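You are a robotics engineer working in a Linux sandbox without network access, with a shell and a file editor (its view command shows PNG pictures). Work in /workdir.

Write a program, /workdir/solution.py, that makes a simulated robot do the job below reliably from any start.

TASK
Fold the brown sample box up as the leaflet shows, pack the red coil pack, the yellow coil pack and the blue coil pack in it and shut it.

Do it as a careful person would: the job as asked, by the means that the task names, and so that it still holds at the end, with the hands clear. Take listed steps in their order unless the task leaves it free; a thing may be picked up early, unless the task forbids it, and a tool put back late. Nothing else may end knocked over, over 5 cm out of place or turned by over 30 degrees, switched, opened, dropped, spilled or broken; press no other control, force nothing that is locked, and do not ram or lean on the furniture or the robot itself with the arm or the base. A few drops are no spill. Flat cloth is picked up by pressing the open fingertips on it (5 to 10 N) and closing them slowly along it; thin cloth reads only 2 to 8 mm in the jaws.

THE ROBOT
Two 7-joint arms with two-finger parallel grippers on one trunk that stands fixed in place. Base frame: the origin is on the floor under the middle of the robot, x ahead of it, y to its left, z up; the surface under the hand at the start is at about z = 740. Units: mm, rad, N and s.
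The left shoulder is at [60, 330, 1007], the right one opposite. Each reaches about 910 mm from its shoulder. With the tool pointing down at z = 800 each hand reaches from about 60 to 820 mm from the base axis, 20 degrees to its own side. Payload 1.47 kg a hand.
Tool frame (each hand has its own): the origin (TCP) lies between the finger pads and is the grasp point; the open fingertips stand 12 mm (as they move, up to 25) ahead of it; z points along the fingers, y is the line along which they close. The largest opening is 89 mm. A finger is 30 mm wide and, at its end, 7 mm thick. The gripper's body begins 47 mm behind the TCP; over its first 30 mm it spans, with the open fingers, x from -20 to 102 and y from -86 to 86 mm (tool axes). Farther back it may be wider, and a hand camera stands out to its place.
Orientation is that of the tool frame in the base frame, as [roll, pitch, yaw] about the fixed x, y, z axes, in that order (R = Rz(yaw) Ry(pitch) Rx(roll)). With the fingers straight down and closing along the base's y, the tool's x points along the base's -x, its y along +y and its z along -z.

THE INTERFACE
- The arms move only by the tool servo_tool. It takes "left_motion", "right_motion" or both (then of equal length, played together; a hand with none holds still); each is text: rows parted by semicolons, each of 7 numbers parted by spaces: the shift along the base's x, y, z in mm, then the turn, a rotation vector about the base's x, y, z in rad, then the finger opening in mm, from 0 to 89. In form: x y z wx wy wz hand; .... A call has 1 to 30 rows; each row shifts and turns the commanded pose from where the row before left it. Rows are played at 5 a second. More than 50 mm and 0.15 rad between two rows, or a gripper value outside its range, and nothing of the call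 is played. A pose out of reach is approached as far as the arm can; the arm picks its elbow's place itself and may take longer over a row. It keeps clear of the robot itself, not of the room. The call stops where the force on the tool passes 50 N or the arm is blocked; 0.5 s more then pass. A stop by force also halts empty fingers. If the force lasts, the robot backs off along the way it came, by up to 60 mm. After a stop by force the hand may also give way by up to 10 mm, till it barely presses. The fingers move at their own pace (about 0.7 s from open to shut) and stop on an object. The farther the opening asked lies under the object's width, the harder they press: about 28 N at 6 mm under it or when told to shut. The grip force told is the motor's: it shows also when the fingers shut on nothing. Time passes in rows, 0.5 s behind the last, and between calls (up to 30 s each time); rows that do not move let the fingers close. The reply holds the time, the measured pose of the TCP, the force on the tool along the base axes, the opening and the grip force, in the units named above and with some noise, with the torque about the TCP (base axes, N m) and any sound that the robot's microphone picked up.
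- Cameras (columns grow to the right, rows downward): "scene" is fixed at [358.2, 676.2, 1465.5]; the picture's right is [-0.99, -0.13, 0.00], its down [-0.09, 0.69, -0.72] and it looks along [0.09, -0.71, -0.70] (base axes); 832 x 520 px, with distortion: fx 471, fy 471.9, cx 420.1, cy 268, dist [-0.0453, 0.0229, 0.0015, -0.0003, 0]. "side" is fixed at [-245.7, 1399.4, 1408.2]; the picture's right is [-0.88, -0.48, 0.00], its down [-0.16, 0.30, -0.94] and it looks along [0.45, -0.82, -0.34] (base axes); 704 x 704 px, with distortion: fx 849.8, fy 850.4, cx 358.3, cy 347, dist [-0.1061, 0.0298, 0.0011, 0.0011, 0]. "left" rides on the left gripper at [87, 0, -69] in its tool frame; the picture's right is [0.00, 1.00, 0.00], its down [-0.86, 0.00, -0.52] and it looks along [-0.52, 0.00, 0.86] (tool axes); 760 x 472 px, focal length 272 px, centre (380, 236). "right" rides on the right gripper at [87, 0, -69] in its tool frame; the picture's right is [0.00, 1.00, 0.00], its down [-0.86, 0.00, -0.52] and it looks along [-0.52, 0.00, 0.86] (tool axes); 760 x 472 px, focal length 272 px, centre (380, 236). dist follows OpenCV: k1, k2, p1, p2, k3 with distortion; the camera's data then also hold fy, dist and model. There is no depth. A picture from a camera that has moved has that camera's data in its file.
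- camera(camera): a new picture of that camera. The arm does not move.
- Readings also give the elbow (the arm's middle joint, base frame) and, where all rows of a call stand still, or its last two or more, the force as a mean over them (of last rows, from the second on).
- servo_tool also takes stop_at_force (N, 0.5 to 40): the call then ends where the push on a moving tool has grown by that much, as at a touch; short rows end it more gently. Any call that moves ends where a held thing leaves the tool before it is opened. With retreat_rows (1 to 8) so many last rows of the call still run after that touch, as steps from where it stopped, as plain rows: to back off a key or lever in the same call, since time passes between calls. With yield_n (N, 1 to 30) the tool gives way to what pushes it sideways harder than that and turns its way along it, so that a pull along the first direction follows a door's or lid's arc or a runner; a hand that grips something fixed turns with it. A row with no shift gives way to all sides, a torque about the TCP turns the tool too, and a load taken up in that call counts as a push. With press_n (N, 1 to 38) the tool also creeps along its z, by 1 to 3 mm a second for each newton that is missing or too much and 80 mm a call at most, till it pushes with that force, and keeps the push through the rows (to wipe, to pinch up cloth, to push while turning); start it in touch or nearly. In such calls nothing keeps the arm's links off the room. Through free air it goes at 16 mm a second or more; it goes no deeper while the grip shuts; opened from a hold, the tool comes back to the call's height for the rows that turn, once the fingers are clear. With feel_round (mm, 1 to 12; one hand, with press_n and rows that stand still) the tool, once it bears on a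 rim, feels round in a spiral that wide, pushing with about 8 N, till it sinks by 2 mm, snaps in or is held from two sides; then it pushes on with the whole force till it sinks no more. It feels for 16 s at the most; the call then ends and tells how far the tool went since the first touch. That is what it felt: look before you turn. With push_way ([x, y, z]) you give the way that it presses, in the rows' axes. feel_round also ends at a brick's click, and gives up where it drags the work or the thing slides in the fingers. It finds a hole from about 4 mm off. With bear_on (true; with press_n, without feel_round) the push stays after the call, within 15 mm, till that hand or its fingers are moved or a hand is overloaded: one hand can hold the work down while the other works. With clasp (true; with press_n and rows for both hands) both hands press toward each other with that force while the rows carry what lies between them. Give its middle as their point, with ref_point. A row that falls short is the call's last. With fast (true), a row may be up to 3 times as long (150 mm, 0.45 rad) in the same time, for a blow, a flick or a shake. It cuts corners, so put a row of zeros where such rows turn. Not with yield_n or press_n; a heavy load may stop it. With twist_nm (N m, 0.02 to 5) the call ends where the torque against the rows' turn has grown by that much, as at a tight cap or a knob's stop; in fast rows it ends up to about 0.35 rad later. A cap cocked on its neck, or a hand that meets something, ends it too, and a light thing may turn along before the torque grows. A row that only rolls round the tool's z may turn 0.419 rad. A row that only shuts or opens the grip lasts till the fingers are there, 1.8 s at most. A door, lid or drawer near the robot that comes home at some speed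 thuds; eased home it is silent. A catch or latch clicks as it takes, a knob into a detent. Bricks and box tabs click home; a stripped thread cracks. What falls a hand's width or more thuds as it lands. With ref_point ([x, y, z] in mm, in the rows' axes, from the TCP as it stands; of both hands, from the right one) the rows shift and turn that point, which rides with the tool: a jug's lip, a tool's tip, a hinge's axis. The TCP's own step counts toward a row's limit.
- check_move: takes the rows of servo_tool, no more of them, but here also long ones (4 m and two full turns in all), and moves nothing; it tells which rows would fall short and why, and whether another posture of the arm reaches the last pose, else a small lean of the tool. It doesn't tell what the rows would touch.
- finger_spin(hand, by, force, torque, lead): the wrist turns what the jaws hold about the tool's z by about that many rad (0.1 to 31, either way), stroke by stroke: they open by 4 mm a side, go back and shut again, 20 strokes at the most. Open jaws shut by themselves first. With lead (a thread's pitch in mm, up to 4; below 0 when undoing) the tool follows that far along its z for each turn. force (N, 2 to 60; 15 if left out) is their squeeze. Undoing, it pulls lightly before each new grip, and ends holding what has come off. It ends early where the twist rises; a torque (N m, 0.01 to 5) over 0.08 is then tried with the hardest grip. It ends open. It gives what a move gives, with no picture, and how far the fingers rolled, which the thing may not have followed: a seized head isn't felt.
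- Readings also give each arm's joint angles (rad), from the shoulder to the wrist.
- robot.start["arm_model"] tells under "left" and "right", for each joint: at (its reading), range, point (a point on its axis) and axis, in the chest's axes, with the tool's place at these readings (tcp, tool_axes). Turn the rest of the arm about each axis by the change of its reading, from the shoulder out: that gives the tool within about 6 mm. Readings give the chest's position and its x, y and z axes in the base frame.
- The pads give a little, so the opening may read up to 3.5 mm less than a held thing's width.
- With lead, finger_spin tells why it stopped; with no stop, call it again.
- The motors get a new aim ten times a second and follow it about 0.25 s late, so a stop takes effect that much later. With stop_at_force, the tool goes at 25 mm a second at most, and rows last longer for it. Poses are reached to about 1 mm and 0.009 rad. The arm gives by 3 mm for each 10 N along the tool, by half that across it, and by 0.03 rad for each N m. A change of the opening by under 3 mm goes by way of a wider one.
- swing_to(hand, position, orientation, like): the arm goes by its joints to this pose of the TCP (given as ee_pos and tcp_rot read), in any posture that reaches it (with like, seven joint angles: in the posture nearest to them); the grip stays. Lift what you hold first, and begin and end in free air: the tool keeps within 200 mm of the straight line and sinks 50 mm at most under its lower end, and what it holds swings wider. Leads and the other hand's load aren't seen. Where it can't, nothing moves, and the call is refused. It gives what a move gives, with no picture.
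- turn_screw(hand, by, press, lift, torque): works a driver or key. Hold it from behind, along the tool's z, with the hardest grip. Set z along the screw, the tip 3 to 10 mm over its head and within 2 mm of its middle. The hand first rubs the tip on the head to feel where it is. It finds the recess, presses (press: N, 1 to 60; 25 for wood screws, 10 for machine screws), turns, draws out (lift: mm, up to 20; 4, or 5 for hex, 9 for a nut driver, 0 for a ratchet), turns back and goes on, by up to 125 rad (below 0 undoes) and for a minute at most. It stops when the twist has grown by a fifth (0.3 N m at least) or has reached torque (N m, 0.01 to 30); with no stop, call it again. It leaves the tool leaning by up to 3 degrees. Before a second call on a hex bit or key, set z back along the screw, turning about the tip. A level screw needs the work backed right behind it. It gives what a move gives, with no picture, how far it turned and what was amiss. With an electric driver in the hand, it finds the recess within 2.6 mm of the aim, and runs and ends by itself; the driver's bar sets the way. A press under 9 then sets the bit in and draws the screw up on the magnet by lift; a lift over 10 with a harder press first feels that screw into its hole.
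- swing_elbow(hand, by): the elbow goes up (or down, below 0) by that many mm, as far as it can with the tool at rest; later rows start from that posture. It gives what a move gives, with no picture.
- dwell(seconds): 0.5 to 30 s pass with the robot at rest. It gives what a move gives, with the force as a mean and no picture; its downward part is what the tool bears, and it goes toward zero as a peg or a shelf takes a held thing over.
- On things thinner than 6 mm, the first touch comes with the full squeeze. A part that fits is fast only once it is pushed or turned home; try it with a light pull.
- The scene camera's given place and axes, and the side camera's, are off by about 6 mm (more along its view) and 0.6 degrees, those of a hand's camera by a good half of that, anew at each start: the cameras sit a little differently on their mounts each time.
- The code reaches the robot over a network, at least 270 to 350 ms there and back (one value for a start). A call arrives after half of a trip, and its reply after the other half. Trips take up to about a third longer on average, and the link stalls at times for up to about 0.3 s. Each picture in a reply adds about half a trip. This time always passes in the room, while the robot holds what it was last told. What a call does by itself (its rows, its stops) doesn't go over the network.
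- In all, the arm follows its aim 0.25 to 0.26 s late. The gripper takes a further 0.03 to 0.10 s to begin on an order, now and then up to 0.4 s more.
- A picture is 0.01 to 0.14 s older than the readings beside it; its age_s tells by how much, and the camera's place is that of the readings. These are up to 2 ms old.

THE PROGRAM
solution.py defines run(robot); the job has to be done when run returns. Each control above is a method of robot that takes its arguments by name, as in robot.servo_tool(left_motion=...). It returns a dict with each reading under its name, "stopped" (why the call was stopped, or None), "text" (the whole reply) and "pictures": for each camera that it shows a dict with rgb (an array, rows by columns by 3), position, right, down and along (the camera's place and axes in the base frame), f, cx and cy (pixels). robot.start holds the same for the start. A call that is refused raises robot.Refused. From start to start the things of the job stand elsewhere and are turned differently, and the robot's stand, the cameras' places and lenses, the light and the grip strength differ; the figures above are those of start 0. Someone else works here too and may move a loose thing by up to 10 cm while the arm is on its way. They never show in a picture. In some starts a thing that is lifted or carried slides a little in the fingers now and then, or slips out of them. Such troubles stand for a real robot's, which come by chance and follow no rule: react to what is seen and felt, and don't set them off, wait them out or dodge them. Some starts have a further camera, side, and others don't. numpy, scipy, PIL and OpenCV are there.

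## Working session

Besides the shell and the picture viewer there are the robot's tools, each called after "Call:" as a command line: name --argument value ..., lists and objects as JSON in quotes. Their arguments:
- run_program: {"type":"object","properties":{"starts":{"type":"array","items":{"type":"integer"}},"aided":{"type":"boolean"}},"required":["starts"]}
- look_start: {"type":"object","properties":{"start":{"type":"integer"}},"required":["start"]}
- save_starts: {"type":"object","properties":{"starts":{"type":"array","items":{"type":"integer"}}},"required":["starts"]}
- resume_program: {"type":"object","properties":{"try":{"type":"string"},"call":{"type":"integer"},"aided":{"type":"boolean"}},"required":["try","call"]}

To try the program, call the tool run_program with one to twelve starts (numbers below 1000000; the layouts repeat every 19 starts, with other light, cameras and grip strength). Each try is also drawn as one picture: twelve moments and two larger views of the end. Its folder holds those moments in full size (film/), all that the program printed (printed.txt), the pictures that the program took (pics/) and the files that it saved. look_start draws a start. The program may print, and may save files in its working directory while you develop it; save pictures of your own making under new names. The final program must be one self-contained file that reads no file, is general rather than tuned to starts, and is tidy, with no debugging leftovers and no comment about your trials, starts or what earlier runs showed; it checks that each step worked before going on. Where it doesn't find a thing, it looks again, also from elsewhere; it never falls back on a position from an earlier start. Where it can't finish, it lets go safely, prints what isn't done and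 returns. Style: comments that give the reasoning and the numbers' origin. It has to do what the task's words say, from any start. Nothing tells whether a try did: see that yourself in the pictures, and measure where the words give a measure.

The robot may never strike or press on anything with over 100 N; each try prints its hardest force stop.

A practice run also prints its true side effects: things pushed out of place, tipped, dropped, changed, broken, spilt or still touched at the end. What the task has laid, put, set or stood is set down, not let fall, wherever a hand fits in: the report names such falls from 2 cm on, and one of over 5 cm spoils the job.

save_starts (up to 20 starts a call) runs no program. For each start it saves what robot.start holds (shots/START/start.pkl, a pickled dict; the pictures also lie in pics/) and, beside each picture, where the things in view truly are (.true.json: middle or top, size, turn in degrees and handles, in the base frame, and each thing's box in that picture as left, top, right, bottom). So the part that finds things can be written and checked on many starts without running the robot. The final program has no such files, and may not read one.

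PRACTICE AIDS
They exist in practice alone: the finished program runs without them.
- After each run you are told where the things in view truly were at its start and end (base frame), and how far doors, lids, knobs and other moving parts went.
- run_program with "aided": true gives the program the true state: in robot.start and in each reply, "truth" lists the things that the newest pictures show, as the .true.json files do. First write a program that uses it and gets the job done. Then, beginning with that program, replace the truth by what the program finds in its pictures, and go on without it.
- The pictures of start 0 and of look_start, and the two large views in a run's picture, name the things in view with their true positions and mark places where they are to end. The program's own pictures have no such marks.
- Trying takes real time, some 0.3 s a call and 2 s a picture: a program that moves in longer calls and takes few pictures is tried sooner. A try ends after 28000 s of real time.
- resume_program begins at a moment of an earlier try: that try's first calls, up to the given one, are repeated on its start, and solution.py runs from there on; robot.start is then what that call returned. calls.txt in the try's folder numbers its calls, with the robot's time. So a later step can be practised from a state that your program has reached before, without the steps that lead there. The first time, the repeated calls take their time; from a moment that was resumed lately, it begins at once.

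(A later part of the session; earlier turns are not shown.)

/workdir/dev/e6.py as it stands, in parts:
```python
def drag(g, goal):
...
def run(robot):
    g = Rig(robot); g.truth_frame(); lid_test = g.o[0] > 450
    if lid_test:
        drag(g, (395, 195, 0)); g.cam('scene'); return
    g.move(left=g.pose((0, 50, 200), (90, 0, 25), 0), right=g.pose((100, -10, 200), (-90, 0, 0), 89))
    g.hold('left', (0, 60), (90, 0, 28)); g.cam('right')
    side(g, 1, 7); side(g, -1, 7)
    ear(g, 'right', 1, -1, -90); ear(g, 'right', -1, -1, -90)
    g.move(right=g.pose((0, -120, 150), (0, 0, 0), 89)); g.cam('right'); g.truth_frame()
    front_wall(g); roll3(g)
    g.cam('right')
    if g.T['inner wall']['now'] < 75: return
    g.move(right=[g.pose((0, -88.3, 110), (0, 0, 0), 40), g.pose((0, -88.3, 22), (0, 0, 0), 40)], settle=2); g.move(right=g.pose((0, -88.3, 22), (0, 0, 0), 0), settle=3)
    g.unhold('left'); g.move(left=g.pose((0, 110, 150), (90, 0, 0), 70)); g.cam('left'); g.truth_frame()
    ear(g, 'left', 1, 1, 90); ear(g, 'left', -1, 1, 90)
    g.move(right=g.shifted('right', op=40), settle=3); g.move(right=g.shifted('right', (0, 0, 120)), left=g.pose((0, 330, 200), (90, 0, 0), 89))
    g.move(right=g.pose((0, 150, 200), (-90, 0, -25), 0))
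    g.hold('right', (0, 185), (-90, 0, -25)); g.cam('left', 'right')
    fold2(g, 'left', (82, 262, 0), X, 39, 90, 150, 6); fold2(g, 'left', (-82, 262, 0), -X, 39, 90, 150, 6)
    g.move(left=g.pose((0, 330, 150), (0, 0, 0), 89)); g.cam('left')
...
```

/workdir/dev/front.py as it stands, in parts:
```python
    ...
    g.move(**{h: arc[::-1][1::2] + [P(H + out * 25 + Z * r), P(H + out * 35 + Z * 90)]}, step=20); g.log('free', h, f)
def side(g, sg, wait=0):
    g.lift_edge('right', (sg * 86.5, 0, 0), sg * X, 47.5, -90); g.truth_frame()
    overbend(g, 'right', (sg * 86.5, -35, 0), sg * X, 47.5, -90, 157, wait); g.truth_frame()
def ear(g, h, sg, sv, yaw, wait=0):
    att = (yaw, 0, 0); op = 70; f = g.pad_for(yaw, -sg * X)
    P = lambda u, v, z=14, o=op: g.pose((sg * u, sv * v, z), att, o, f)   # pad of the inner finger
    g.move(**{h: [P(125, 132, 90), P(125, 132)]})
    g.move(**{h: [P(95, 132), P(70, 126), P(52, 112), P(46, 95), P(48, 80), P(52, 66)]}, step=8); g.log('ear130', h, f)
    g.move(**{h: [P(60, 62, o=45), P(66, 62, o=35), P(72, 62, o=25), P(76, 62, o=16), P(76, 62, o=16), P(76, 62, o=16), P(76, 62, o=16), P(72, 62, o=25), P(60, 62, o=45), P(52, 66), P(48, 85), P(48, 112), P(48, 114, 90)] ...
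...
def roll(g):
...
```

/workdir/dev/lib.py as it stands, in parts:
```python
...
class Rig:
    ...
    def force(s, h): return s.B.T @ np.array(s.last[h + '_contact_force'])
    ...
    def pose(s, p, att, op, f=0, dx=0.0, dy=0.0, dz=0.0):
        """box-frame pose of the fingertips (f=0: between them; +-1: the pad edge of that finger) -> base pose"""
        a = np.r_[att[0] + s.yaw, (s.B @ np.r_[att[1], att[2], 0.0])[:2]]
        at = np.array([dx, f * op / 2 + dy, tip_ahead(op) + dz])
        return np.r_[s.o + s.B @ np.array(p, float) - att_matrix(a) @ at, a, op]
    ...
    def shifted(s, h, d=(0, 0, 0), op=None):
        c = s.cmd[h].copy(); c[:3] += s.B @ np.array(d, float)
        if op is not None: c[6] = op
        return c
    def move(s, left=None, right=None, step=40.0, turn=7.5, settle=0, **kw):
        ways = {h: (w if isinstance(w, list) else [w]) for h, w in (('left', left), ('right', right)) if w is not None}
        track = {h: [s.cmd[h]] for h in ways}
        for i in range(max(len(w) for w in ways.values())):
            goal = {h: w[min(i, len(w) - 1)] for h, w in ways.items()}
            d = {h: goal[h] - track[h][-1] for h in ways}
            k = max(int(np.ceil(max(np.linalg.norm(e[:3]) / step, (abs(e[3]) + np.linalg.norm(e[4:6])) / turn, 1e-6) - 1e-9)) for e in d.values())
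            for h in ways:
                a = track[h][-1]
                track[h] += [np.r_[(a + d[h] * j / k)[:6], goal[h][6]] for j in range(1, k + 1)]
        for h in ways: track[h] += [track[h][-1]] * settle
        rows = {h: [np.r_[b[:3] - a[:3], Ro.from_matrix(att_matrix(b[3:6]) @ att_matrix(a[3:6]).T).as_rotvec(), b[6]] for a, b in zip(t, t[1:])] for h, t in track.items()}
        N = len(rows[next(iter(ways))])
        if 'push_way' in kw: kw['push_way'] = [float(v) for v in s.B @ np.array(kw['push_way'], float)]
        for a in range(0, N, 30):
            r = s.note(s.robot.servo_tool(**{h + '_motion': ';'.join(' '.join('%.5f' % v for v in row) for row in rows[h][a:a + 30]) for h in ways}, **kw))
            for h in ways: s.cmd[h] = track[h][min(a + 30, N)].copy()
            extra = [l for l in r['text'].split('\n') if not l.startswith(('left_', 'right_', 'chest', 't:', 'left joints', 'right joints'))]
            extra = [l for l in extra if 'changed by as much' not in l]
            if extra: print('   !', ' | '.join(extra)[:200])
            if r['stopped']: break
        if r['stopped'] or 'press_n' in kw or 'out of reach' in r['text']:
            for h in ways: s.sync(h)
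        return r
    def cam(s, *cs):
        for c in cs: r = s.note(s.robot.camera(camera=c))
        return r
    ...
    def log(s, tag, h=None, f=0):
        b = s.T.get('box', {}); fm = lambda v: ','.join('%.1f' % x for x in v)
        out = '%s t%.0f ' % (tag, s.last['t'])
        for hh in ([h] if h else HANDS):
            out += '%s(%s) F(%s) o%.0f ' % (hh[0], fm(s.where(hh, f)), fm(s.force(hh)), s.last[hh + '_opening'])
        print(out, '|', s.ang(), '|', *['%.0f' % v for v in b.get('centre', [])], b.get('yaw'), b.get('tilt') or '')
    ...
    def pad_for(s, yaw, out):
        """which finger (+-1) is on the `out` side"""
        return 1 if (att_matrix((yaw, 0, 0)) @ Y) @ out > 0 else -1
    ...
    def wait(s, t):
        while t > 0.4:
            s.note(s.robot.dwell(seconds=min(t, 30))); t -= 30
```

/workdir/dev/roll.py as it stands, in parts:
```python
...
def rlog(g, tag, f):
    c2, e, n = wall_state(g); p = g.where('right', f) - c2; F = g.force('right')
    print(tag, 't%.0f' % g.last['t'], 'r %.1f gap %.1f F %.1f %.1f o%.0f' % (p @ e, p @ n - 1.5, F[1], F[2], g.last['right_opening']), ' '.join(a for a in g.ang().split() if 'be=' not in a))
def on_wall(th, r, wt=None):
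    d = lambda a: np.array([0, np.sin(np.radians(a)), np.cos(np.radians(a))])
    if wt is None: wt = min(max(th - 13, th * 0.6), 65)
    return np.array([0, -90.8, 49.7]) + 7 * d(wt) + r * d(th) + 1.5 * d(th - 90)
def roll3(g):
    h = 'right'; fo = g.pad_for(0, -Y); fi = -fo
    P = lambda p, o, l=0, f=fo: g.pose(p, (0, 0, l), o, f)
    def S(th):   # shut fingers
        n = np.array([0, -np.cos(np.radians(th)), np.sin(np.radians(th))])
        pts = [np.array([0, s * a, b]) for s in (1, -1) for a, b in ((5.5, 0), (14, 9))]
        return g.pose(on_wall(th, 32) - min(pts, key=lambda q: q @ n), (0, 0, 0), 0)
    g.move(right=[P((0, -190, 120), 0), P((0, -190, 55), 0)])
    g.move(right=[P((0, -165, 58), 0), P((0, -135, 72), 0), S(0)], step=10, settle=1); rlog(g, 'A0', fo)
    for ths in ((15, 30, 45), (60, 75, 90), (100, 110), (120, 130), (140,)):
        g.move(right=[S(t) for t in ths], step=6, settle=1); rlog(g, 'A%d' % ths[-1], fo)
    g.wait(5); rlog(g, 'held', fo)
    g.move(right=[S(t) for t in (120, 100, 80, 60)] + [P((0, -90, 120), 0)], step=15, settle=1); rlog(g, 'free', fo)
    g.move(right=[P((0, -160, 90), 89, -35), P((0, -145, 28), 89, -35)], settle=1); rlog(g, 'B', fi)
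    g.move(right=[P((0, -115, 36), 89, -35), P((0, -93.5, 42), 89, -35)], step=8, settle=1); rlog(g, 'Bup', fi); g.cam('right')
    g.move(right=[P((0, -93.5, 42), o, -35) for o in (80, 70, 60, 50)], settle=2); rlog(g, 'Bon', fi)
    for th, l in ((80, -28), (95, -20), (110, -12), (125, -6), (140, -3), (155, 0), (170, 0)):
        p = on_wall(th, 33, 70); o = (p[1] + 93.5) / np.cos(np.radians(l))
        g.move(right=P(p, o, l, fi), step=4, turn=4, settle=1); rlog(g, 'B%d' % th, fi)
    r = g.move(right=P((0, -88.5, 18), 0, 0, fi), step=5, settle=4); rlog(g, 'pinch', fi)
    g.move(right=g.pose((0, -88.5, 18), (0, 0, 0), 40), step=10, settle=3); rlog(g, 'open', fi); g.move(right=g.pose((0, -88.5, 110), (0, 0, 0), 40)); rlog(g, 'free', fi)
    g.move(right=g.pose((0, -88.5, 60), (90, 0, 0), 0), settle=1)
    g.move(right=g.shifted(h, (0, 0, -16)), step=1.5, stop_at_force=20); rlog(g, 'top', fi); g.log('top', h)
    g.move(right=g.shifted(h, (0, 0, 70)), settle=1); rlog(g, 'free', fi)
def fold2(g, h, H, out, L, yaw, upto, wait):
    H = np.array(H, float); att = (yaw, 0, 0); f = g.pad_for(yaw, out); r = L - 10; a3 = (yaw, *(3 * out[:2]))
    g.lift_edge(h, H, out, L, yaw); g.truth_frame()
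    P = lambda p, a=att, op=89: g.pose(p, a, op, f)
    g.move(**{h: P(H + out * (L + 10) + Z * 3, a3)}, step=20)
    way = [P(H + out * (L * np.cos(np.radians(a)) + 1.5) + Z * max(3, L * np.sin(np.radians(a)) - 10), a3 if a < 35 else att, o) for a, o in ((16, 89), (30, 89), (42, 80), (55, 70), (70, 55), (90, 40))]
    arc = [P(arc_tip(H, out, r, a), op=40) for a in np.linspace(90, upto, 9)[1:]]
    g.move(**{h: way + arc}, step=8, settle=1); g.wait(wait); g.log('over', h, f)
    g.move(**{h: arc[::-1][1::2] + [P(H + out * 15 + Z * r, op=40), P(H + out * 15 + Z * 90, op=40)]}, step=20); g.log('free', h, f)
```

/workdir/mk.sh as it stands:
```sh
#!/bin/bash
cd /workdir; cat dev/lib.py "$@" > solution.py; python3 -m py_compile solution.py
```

View /workdir/runs/020_start0/film.png

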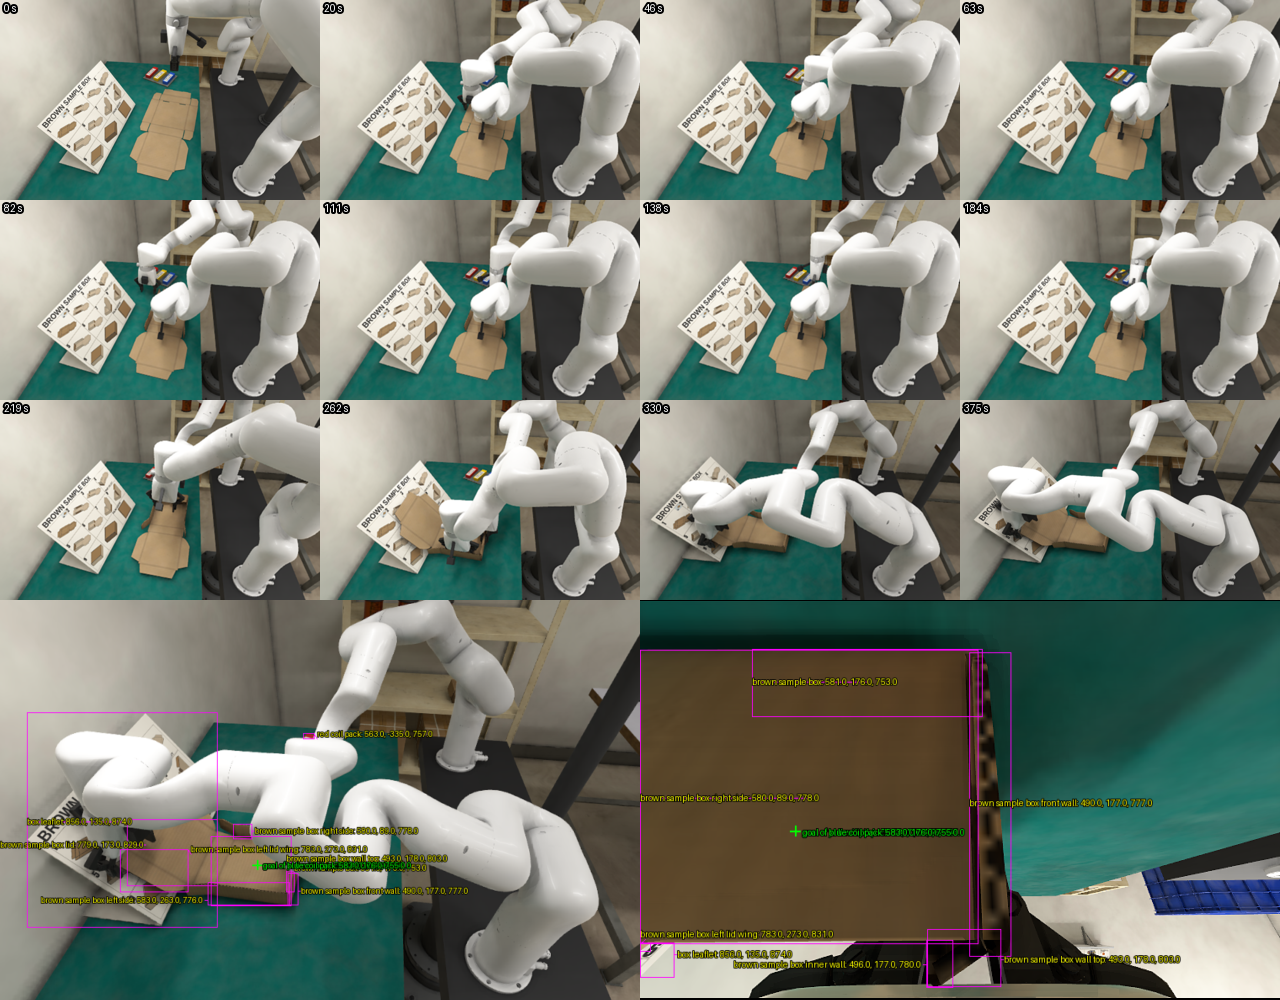

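```bash
cd /workdir && grep -n -i -E "click|sound|thud" runs/020_start0/printed.txt | cut -c1-200 | head
python3 - <<'E'
s=open('dev/lib.py').read()
s=s.replace("if 'changed by as much' not in l]","if 'changed by as much' not in l and not l.startswith('stops so far')]")
s=s.replace("            if r['stopped']: break\n","            if r['stopped'] and 'passed its limit' in r['text']: s.log('FORCE'); raise RuntimeError('force stop')\n            if r['stopped']: break\n")
open('dev/lib.py','w').write(s)
s=open('dev/front.py').read()
s=s.replace("def side(g, sg, wait=0):","def side(g, sg, wait=0, upto=157):").replace("-90, 157, wait)","-90, upto, wait)")
s=s.replace("[P(125, 132, 90), P(125, 132)]","[P(152, 126, 90), P(152, 126)]").replace("[P(95, 132), P(70, 126)","[P(125, 130), P(95, 132), P(70, 126)")
open('dev/front.py','w').write(s)
s=open('dev/roll.py').read()
a=s.index('def roll3'); b=s.index('def fold2')
new='''def roll3(g, amax=130):
    h = 'right'; fo = g.pad_for(0, -Y); fi = -fo
    P = lambda p, o, l=0, f=fo: g.pose(p, (0, 0, l), o, f)
    A = lambda th: P(on_wall(th, 34) + Z * max(0, 5.5 * np.tan(np.radians(th - 90))) * (th > 90), 50)
    g.move(right=[P((0, -190, 120), 50), P((0, -190, 55), 50)])
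    g.move(right=[P((0, -160, 60), 50), P((0, -125, 80), 50), A(0)], step=10, settle=1); rlog(g, 'A0', fo)
    for ths in ((15, 30, 45), (60, 75, 90), (100, 110), (120, amax)):
        g.move(right=[A(t) for t in ths], step=6, settle=1); rlog(g, 'A%d' % ths[-1], fo)
        if g.force(h)[2] > 18: break
    g.wait(5); rlog(g, 'held', fo)
    g.move(right=[A(t) for t in (105, 80, 50, 20, -10)] + [P((0, -140, 90), 50), P((0, -165, 90), 89)], step=15, settle=1); rlog(g, 'free', fo)
    g.move(right=[P((0, -165, 70), 89, -45), P((0, -140, 26), 89, -45)], settle=1)
    g.move(right=[P((0, -115, 34), 89, -45), P((0, -92.5, 41), 89, -45)], step=8, settle=1); rlog(g, 'Bup', fi)
    g.move(right=[P((0, -92.5, 41), o, -45) for o in (80, 70, 60, 50)], settle=2); rlog(g, 'Bon', fi)
    for th, l in ((70, -33), (85, -24), (100, -16), (115, -10), (130, -5), (145, -2), (160, 0), (172, 0)):
        p = on_wall(th, 33); o = (p[1] + 93.5) / np.cos(np.radians(l))
        g.move(right=P(p, o, l, fi), step=4, turn=4, settle=1); rlog(g, 'B%d' % th, fi)
    r = g.move(right=P((0, -88.3, 18), 0, 0, fi), step=5, settle=4); rlog(g, 'pinch', fi)
    if g.last['right_opening'] > 15: raise RuntimeError('not rolled')
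    g.move(right=g.pose((0, -88.3, 18), (0, 0, 0), 40), step=10, settle=3); rlog(g, 'open', fi); g.move(right=g.pose((0, -88.3, 90), (0, 0, 0), 40)); rlog(g, 'free', fi)
    if g.T['front wall']['now'] < 80: raise RuntimeError('not locked')
    g.move(right=[g.pose((0, -86, 75), (0, 0, 0), 0)] * 4 + [g.pose((0, -86, 60), (0, 0, 0), 0)], settle=1)
    g.move(right=g.shifted(h, (0, 0, -16)), step=1.5, stop_at_force=20); rlog(g, 'top', fi); g.log('top', h)
    g.move(right=g.shifted(h, (0, 0, 50)), settle=1); rlog(g, 'free', fi)
'''
s=s[:a]+new+s[b:]
s=s.replace("max(th - 13, th * 0.6), 65)","max(th - 13, th * 0.6), 88)")
open('dev/roll.py','w').write(s)
s=open('dev/e6.py').read()
s=s.replace("    side(g, 1, 7); side(g, -1, 7)","    var = int(abs(robot.start['pictures']['scene']['position'][0]) * 10) % 2; print('variant', var)\n    side(g, 1, 7, (170, 178)[var]); side(g, -1, 7, (166, 174)[var])")
s=s.replace("if g.T['inner wall']['now'] < 75: return","if g.T['inner wall']['now'] < 75 or g.T['front wall']['now'] < 85: return")
s=s.replace("    drag(g, (395, 195, 0)); g.cam('scene'); return","    drag(g, (395, 195, 0)); g.cam('scene')")
open('dev/e6.py','w').write(s)
E
./mk.sh dev/front.py dev/roll.py dev/e6.py
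```

```text
(no output)
```

Call:
run_program --starts '[0,10]' --aided true

```text
start 0: the program crashed; ended at 200 s after 70 calls; force stops 0; side effects: sample box is still touched; sample box front is still touched; sample box inner is still touched; picture: runs/021_start0/film.png
truly, at the start (base frame, mm): brown sample box middle [401.0, 12.0, 741.0], turned -7.0 degrees; red coil pack middle [563.0, -335.0, 757.0], turned 69.0 degrees; brown sample box inside top [401.0, 13.0, 743.0], turned -7.0 degrees; yellow coil pack middle [503.0, -308.0, 757.0], turned 64.0 degrees; blue coil pack middle [442.0, -282.0, 757.0], turned 68.0 degrees; sample board middle [503.0, -308.0, 743.0], turned 67.0 degrees; brown sample box back wall middle [415.0, 126.0, 741.0], turned to -0.0 degrees (shut 90.0, open 0.0); brown sample box left side middle [291.0, 25.0, 741.0], turned to 0.0 degrees (shut 90.0, open 0.0); brown sample box right side middle [511.0, -2.0, 741.0], turned to 0.0 degrees (shut 90.0, open 0.0); brown sample box left back ear middle [305.0, 140.0, 741.0], turned to 0.0 degrees (shut 90.0, open 0.0); brown sample box front wall middle [386.0, -103.0, 741.0], turned to -0.0 degrees (shut 90.0, open 0.0); brown sample box right back ear middle [525.0, 112.0, 741.0], turned to 0.0 degrees (shut 90.0, open 0.0); brown sample box wall top middle [383.0, -131.0, 741.0], turned to -0.0 degrees (shut 90.0, open 0.0); brown sample box left front ear middle [277.0, -91.0, 741.0], turned to -0.0 degrees (shut 90.0, open 0.0); brown sample box right front ear middle [496.0, -119.0, 741.0], turned to -0.0 degrees (shut 90.0, open 0.0); brown sample box inner wall middle [380.0, -157.0, 741.0], turned to 0.0 degrees (shut 90.0, open 0.0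)
truly, at the end (base frame, mm): brown sample box middle [408.0, 11.0, 741.0], turned -6.0 degrees; red coil pack middle [563.0, -335.0, 757.0], turned 69.0 degrees; brown sample box inside top [408.0, 13.0, 743.0], turned -6.0 degrees; yellow coil pack middle [503.0, -308.0, 757.0], turned 64.0 degrees; blue coil pack middle [442.0, -282.0, 757.0], turned 68.0 degrees; brown sample box wall top middle [398.0, -78.0, 789.0], turned to 96.6 degrees (shut 90.0, open 0.0); brown sample box inner wall middle [399.0, -66.0, 767.0], turned to 62.5 degrees (shut 90.0, open 0.0); brown sample box front wall middle [397.0, -81.0, 766.0], turned to 88.7 degrees (shut 90.0, open 0.0); brown sample box back wall middle [421.0, 126.0, 742.0], turned to 0.4 degrees (shut 90.0, open 0.0); brown sample box right front ear middle [454.0, -83.0, 766.0], turned to 89.5 degrees (shut 90.0, open 0.0); brown sample box left front ear middle [341.0, -71.0, 765.0], turned to 89.5 degrees (shut 90.0, open 0.0); brown sample box right back ear middle [518.0, 111.0, 765.0], turned to -26.9 degrees (shut 90.0, open 0.0); brown sample box left back ear middle [318.0, 132.0, 765.0], turned to -36.4 degrees (shut 90.0, open 0.0); brown sample box left side middle [322.0, 21.0, 766.0], turned to 90.1 degrees (shut 90.0, open 0.0); brown sample box right side middle [494.0, 1.0, 766.0], turned to 90.0 degrees (shut 90.0, open 0.0); brown sample box lid middle [433.0, 236.0, 742.0], turned to -0.4 degrees (shut 90.0, open 0.0)
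truly, parts that move: brown sample box back wall turns from 90 (shut) to 0 (open) degrees: -0 at the start, -0 to 0.5 on the way, 0.4 at the end; brown sample box left side turns from 90 (shut) to 0 (open) degrees: 0 at the start, 0 to 157.5 on the way, 90.1 at the end; brown sample box right side turns from 90 (shut) to 0 (open) degrees: 0 at the start, 0 to 154.4 on the way, 90 at the end; brown sample box left back ear turns from 90 (shut) to 0 (open) degrees: 0 at the start, -67.8 to 0.2 on the way, -36.4 at the end; brown sample box front wall turns from 90 (shut) to 0 (open) degrees: -0 at the start, -0 to 90.9 on the way, 88.7 at the end; brown sample box right back ear turns from 90 (shut) to 0 (open) degrees: 0 at the start, -57.1 to 0.1 on the way, -26.9 at the end; brown sample box wall top turns from 90 (shut) to 0 (open) degrees: -0 at the start, -1.6 to 98.4 on the way, 96.6 at the end; brown sample box left front ear turns from 90 (shut) to 0 (open) degrees: -0 at the start, -67.9 to 139 on the way, 89.5 at the end
ls=86 rbe=-27 rfe=86 rs=84 wt=12 | 408 11 741 -6.0 
 let go t140 r(0.5,-204.8,70.7) F(1.3,-0.6,0.0) o89  | fw=13 lbe=-36 lfe=86 ls=86 rbe=-27 rfe=86 rs=84 | 408 11 741 -6.0 
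up t146 r(0.3,-93.8,84.0) F(0.5,-2.1,0.1) o89  | fw=85 iw=6 lbe=-36 lfe=89 ls=86 rbe=-27 rfe=89 rs=84 wt=7 | 408 11 741 -6.0 
free t154 r(-0.6,-199.7,109.6) F(1.3,-0.7,-0.3) o89  | fw=47 iw=1 lbe=-36 lfe=86 ls=86 rbe=-27 rfe=86 rs=84 wt=1 | 408 11 741 -7.0 
A0 t159 r 33.9 gap -0.3 F -0.7 -0.7 o50 fw=88 iw=3 lfe=89 ls=86 rfe=89 rs=84 wt=4
A45 t162 r 34.1 gap -0.9 F -3.5 1.6 o51 fw=91 iw=13 lfe=96 ls=85 rfe=94 rs=84 wt=28
A90 t164 r 34.5 gap -0.6 F -1.7 3.8 o50 fw=91 iw=14 lfe=98 ls=86 rfe=98 rs=86 wt=72
A110 t166 r 34.4 gap 0.4 F -0.2 4.9 o50 fw=91 iw=17 lfe=98 ls=89 rfe=98 rs=89 wt=85
A130 t167 r 32.3 gap -0.2 F -0.5 4.9 o50 fw=91 iw=16 lfe=91 ls=90 rfe=91 rs=90 wt=98
held t173 r 32.3 gap -0.1 F 0.3 5.3 o50 fw=90 iw=16 lfe=90 ls=90 rfe=90 rs=90 wt=98
free t177 r 21.6 gap 57.5 F 0.3 0.4 o89 fw=52 iw=5 lfe=88 ls=90 rfe=88 rs=90 wt=57
Bup t182 r 72.9 gap 14.8 F -2.1 -1.8 o89 fw=90 iw=5 lfe=90 ls=90 rfe=90 rs=90 wt=56
Bon t184 r 36.7 gap 3.3 F -1.8 0.9 o50 fw=88 iw=5 lfe=90 ls=90 rfe=90 rs=90 wt=56
B70 t186 r 34.7 gap -0.3 F -1.6 -0.1 o47 fw=89 iw=6 lfe=90 ls=90 rfe=90 rs=90 wt=66
B85 t188 r 35.0 gap -0.9 F -0.0 0.8 o46 fw=88 iw=8 lfe=90 ls=90 rfe=90 rs=90 wt=78
B100 t190 r 34.8 gap -1.0 F -0.5 1.1 o44 fw=89 iw=9 lfe=90 ls=90 rfe=90 rs=90 wt=90
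B115 t191 r 33.1 gap -1.0 F -1.2 3.4 o41 fw=90 iw=12 lfe=90 ls=90 rfe=90 rs=90 wt=97
B130 t193 r 30.2 gap -1.5 F -3.1 9.2 o35 fw=90 iw=23 lfe=90 ls=90 rfe=90 rs=90 wt=98
B145 t195 r 32.7 gap -1.3 F -1.1 5.0 o31 fw=90 iw=41 lfe=90 ls=90 rfe=90 rs=90 wt=97
B160 t197 r 28.6 gap -1.2 F -3.3 9.6 o21 fw=90 iw=56 lfe=90 ls=90 rfe=90 rs=90 wt=98
B172 t198 r 28.4 gap -1.3 F -0.9 13.5 o20 fw=90 iw=60 lfe=90 ls=90 rfe=90 rs=90 wt=97
pinch t200 r 28.7 gap -1.4 F 1.9 13.8 o19 fw=89 iw=62 lfe=90 ls=90 rfe=90 rs=90 wt=97
Traceback (most recent call last):
  File "solution.py", line 265, in run
    front_wall(g); roll3(g)
                   ~~~~~^^^
  File "solution.py", line 219, in roll3
    if g.last['right_opening'] > 15: raise RuntimeError('not rolled')
                                     ^^^^^^^^^^^^^^^^^^^^^^^^^^^^^^^^
RuntimeError: not rolled

start 10: the program crashed; ended at 125 s after 43 calls; force stops 1, the hardest at 51 N; side effects: sample box is still touched; sample box left front ear is still touched; picture: runs/021_start10/film.png
truly, at the start (base frame, mm): brown sample box middle [550.0, 43.0, 741.0], turned 29.0 degrees; red coil pack middle [444.0, -302.0, 757.0], turned -13.0 degrees; brown sample box inside top [549.0, 44.0, 743.0], turned 29.0 degrees; yellow coil pack middle [461.0, -238.0, 757.0], turned -18.0 degrees; blue coil pack middle [478.0, -175.0, 757.0], turned -14.0 degrees; brown sample box back wall middle [493.0, 144.0, 741.0], turned to -0.0 degrees (shut 90.0, open 0.0); brown sample box left back ear middle [397.0, 89.0, 741.0], turned to 0.0 degrees (shut 90.0, open 0.0); brown sample box lid middle [439.0, 240.0, 741.0], turned to 0.0 degrees (shut 90.0, open 0.0); brown sample box left lid wing middle [350.0, 193.0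, 741.0], turned to 0.0 degrees (shut 90.0, open 0.0); brown sample box left side middle [454.0, -11.0, 741.0], turned to 0.0 degrees (shut 90.0, open 0.0); brown sample box right back ear middle [590.0, 197.0, 741.0], turned to 0.0 degrees (shut 90.0, open 0.0); brown sample box right lid wing middle [526.0, 292.0, 741.0], turned to 0.0 degrees (shut 90.0, open 0.0); brown sample box lid flap middle [387.0, 332.0, 741.0], turned to 0.0 degrees (shut 90.0, open 0.0); brown sample box right side middle [647.0, 97.0, 741.0], turned to 0.0 degrees (shut 90.0, open 0.0); sample board middle [461.0, -238.0, 743.0], turned -15.0 degrees; brown sample box front wall middle [607.0, -58.0, 741.0], turned to -0.0 degrees (shut 90.0, open 0.0)
truly, at the end (base frame, mm): brown sample box middle [424.0, 223.0, 742.0], turned 7.0 degrees; red coil pack middle [444.0, -302.0, 757.0], turned -13.0 degrees; brown sample box inside top [424.0, 224.0, 744.0], turned 7.0 degrees; yellow coil pack middle [461.0, -238.0, 757.0], turned -18.0 degrees; blue coil pack middle [478.0, -175.0, 757.0], turned -14.0 degrees; brown sample box left front ear middle [371.0, 102.0, 765.0], turned to 32.1 degrees (shut 90.0, open 0.0); brown sample box back wall middle [409.0, 337.0, 741.0], turned to 0.4 degrees (shut 90.0, open 0.0); brown sample box left side middle [341.0, 212.0, 766.0], turned to 95.7 degrees (shut 90.0, open 0.0); brown sample box left back ear middle [309.0, 317.0, 767.0], turned to -40.4 degrees (shut 90.0, open 0.0); brown sample box right side middle [511.0, 234.0, 766.0], turned to 87.4 degrees (shut 90.0, open 0.0); brown sample box front wall middle [439.0, 108.0, 742.0], turned to -2.0 degrees (shut 90.0, open 0.0); brown sample box wall top middle [443.0, 81.0, 741.0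], turned to 1.5 degrees (shut 90.0, open 0.0); brown sample box right back ear middle [513.0, 345.0, 765.0], turned to -38.0 degrees (shut 90.0, open 0.0); brown sample box inner wall middle [446.0, 54.0, 742.0], turned to 1.1 degrees (shut 90.0, open 0.0); brown sample box right front ear middle [494.0, 142.0, 768.0], turned to 88.0 degrees (shut 90.0, open 0.0); brown sample box lid middle [395.0, 447.0, 741.0], turned to -0.0 degrees (shut 90.0, open 0.0)
truly, parts that move: brown sample box back wall turns from 90 (shut) to 0 (open) degrees: -0 at the start, -0 to 0.6 on the way, 0.4 at the end; brown sample box left back ear turns from 90 (shut) to 0 (open) degrees: 0 at the start, -73 to 0.3 on the way, -40.4 at the end; brown sample box lid turns from 90 (shut) to 0 (open) degrees: 0 at the start, -0.4 to 0.2 on the way, -0 at the end; brown sample box left lid wing turns from 90 (shut) to 0 (open) degrees: 0 at the start, 0 to 0 on the way, 0 at the end; brown sample box left side turns from 90 (shut) to 0 (open) degrees: 0 at the start, 0 to 159.1 on the way, 95.7 at the end; brown sample box right back ear turns from 90 (shut) to 0 (open) degrees: 0 at the start, -69.6 to 0.3 on the way, -38 at the end; brown sample box right lid wing turns from 90 (shut) to 0 (open) degrees: 0 at the start, 0 to 0 on the way, 0 at the end; brown sample box lid flap turns from 90 (shut) to 0 (open) degrees: 0 at the start, 0 to 0 on the way, 0 at the end
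7,-1.2,2.3) o89  | rs=45 | 393 191 741 -1.0 
 let go t53 r(140.5,0.0,30.4) F(-0.0,1.4,-0.8) o89  | rs=18 | 393 191 741 -1.0 
over t68 r(56.0,-35.1,14.3) F(2.9,-2.1,9.4) o90  | rbe=-70 rfe=-70 rs=158 | 393 191 741 -1.0 
free t71 r(121.5,-33.9,89.4) F(1.0,0.4,-0.1) o89  | rbe=-38 rfe=-38 rs=93 | 393 191 741 -1.0 
 edge t78 r(-133.9,1.3,-2.3) F(-4.9,1.3,3.4) o89  | rbe=-38 rfe=-38? rs=93 | 393 191 741 -1.0 
 first t80 r(-129.3,0.3,3.1) F(-11.3,-2.4,-0.9) o89  | ls=8 rbe=-38 rfe=-38? rs=93 | 397 192 741 0.0 
 lifted t83 r(-116.2,0.4,27.9) F(-11.5,-4.4,3.6) o89  | ls=40 rbe=-38 rfe=-38? rs=93 | 400 193 741 0.0 
 let go t85 r(-140.5,0.7,29.2) F(-0.4,-0.5,-0.1) o89  | ls=16 rbe=-38 rfe=-38? rs=93 | 400 193 741 0.0 
over t99 r(-50.9,-33.8,15.4) F(-4.4,-1.1,11.3) o89  | lbe=-73 lfe=-73 ls=159 rbe=-38 rfe=-38 rs=93 | 401 193 741 0.0 
free t102 r(-120.8,-35.8,89.5) F(-0.4,-0.9,0.3) o88  | lbe=-40 lfe=-40 ls=94 rbe=-38 rfe=-38? rs=93 | 401 193 741 0.0 
ear130 t111 r(53.1,-65.9,14.0) F(-0.3,-0.2,-0.4) o70  | lbe=-40 lfe=-40? ls=94 rbe=-38 rfe=140 rs=90 | 401 193 741 0.0 
free t117 r(49.4,-113.1,91.0) F(-0.5,0.0,-0.8) o70  | lbe=-40 lfe=-40? ls=94 rbe=-38 rfe=88 rs=85 | 401 193 741 0.0 
   ! stopped in row 22 (right hand): the force on the tool passed its limit at 51 N (the readings are from after the stop); the commanded pose is now the measured one
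FORCE t125 l(4.1,74.1,11.0) F(0.2,0.6,1.3) o0 r(-75.6,-95.6,19.9) F(-0.9,-0.3,0.7) o86  | fw=-3 iw=1 lbe=-40 lfe=36 ls=96 rbe=-38 rfe=88 rs=87 wt=2 | 424 222 742 7.0 1
Traceback (most recent call last):
  File "solution.py", line 263, in run
    ear(g, 'right', 1, -1, -90); ear(g, 'right', -1, -1, -90)
                                 ~~~^^^^^^^^^^^^^^^^^^^^^^^^^
  File "solution.py", line 166, in ear
    g.move(**{h: [P(125, 130), P(95, 132), P(70, 126), P(52, 112), P(46, 95), P(48, 80), P(52, 66)]}, step=8); g.log('ear130', h, f)
    ~~~~~~^^^^^^^^^^^^^^^^^^^^^^^^^^^^^^^^^^^^^^^^^^^^^^^^^^^^^^^^^^^^^^^^^^^^^^^^^^^^^^^^^^^^^^^^^^^^^^^^^^^
  File "solution.py", line 76, in move
    if r['stopped'] and 'passed its limit' in r['text']: s.log('FORCE'); raise RuntimeError('force stop')
                                                                         ^^^^^^^^^^^^^^^^^^^^^^^^^^^^^^^^
RuntimeError: force stop
```

```bash
cd /workdir
python3 -c "
from PIL import Image
import glob
a=Image.open('runs/021_start10/pics/000_left.png'); b=Image.open(sorted(glob.glob('runs/021_start10/pics/*scene.png'))[1])
im=Image.new('RGB',(1592,520)); im.paste(a,(0,0)); im.paste(b,(760,0)); im.save('pics/a.png')"
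```

```text
(no output)
```

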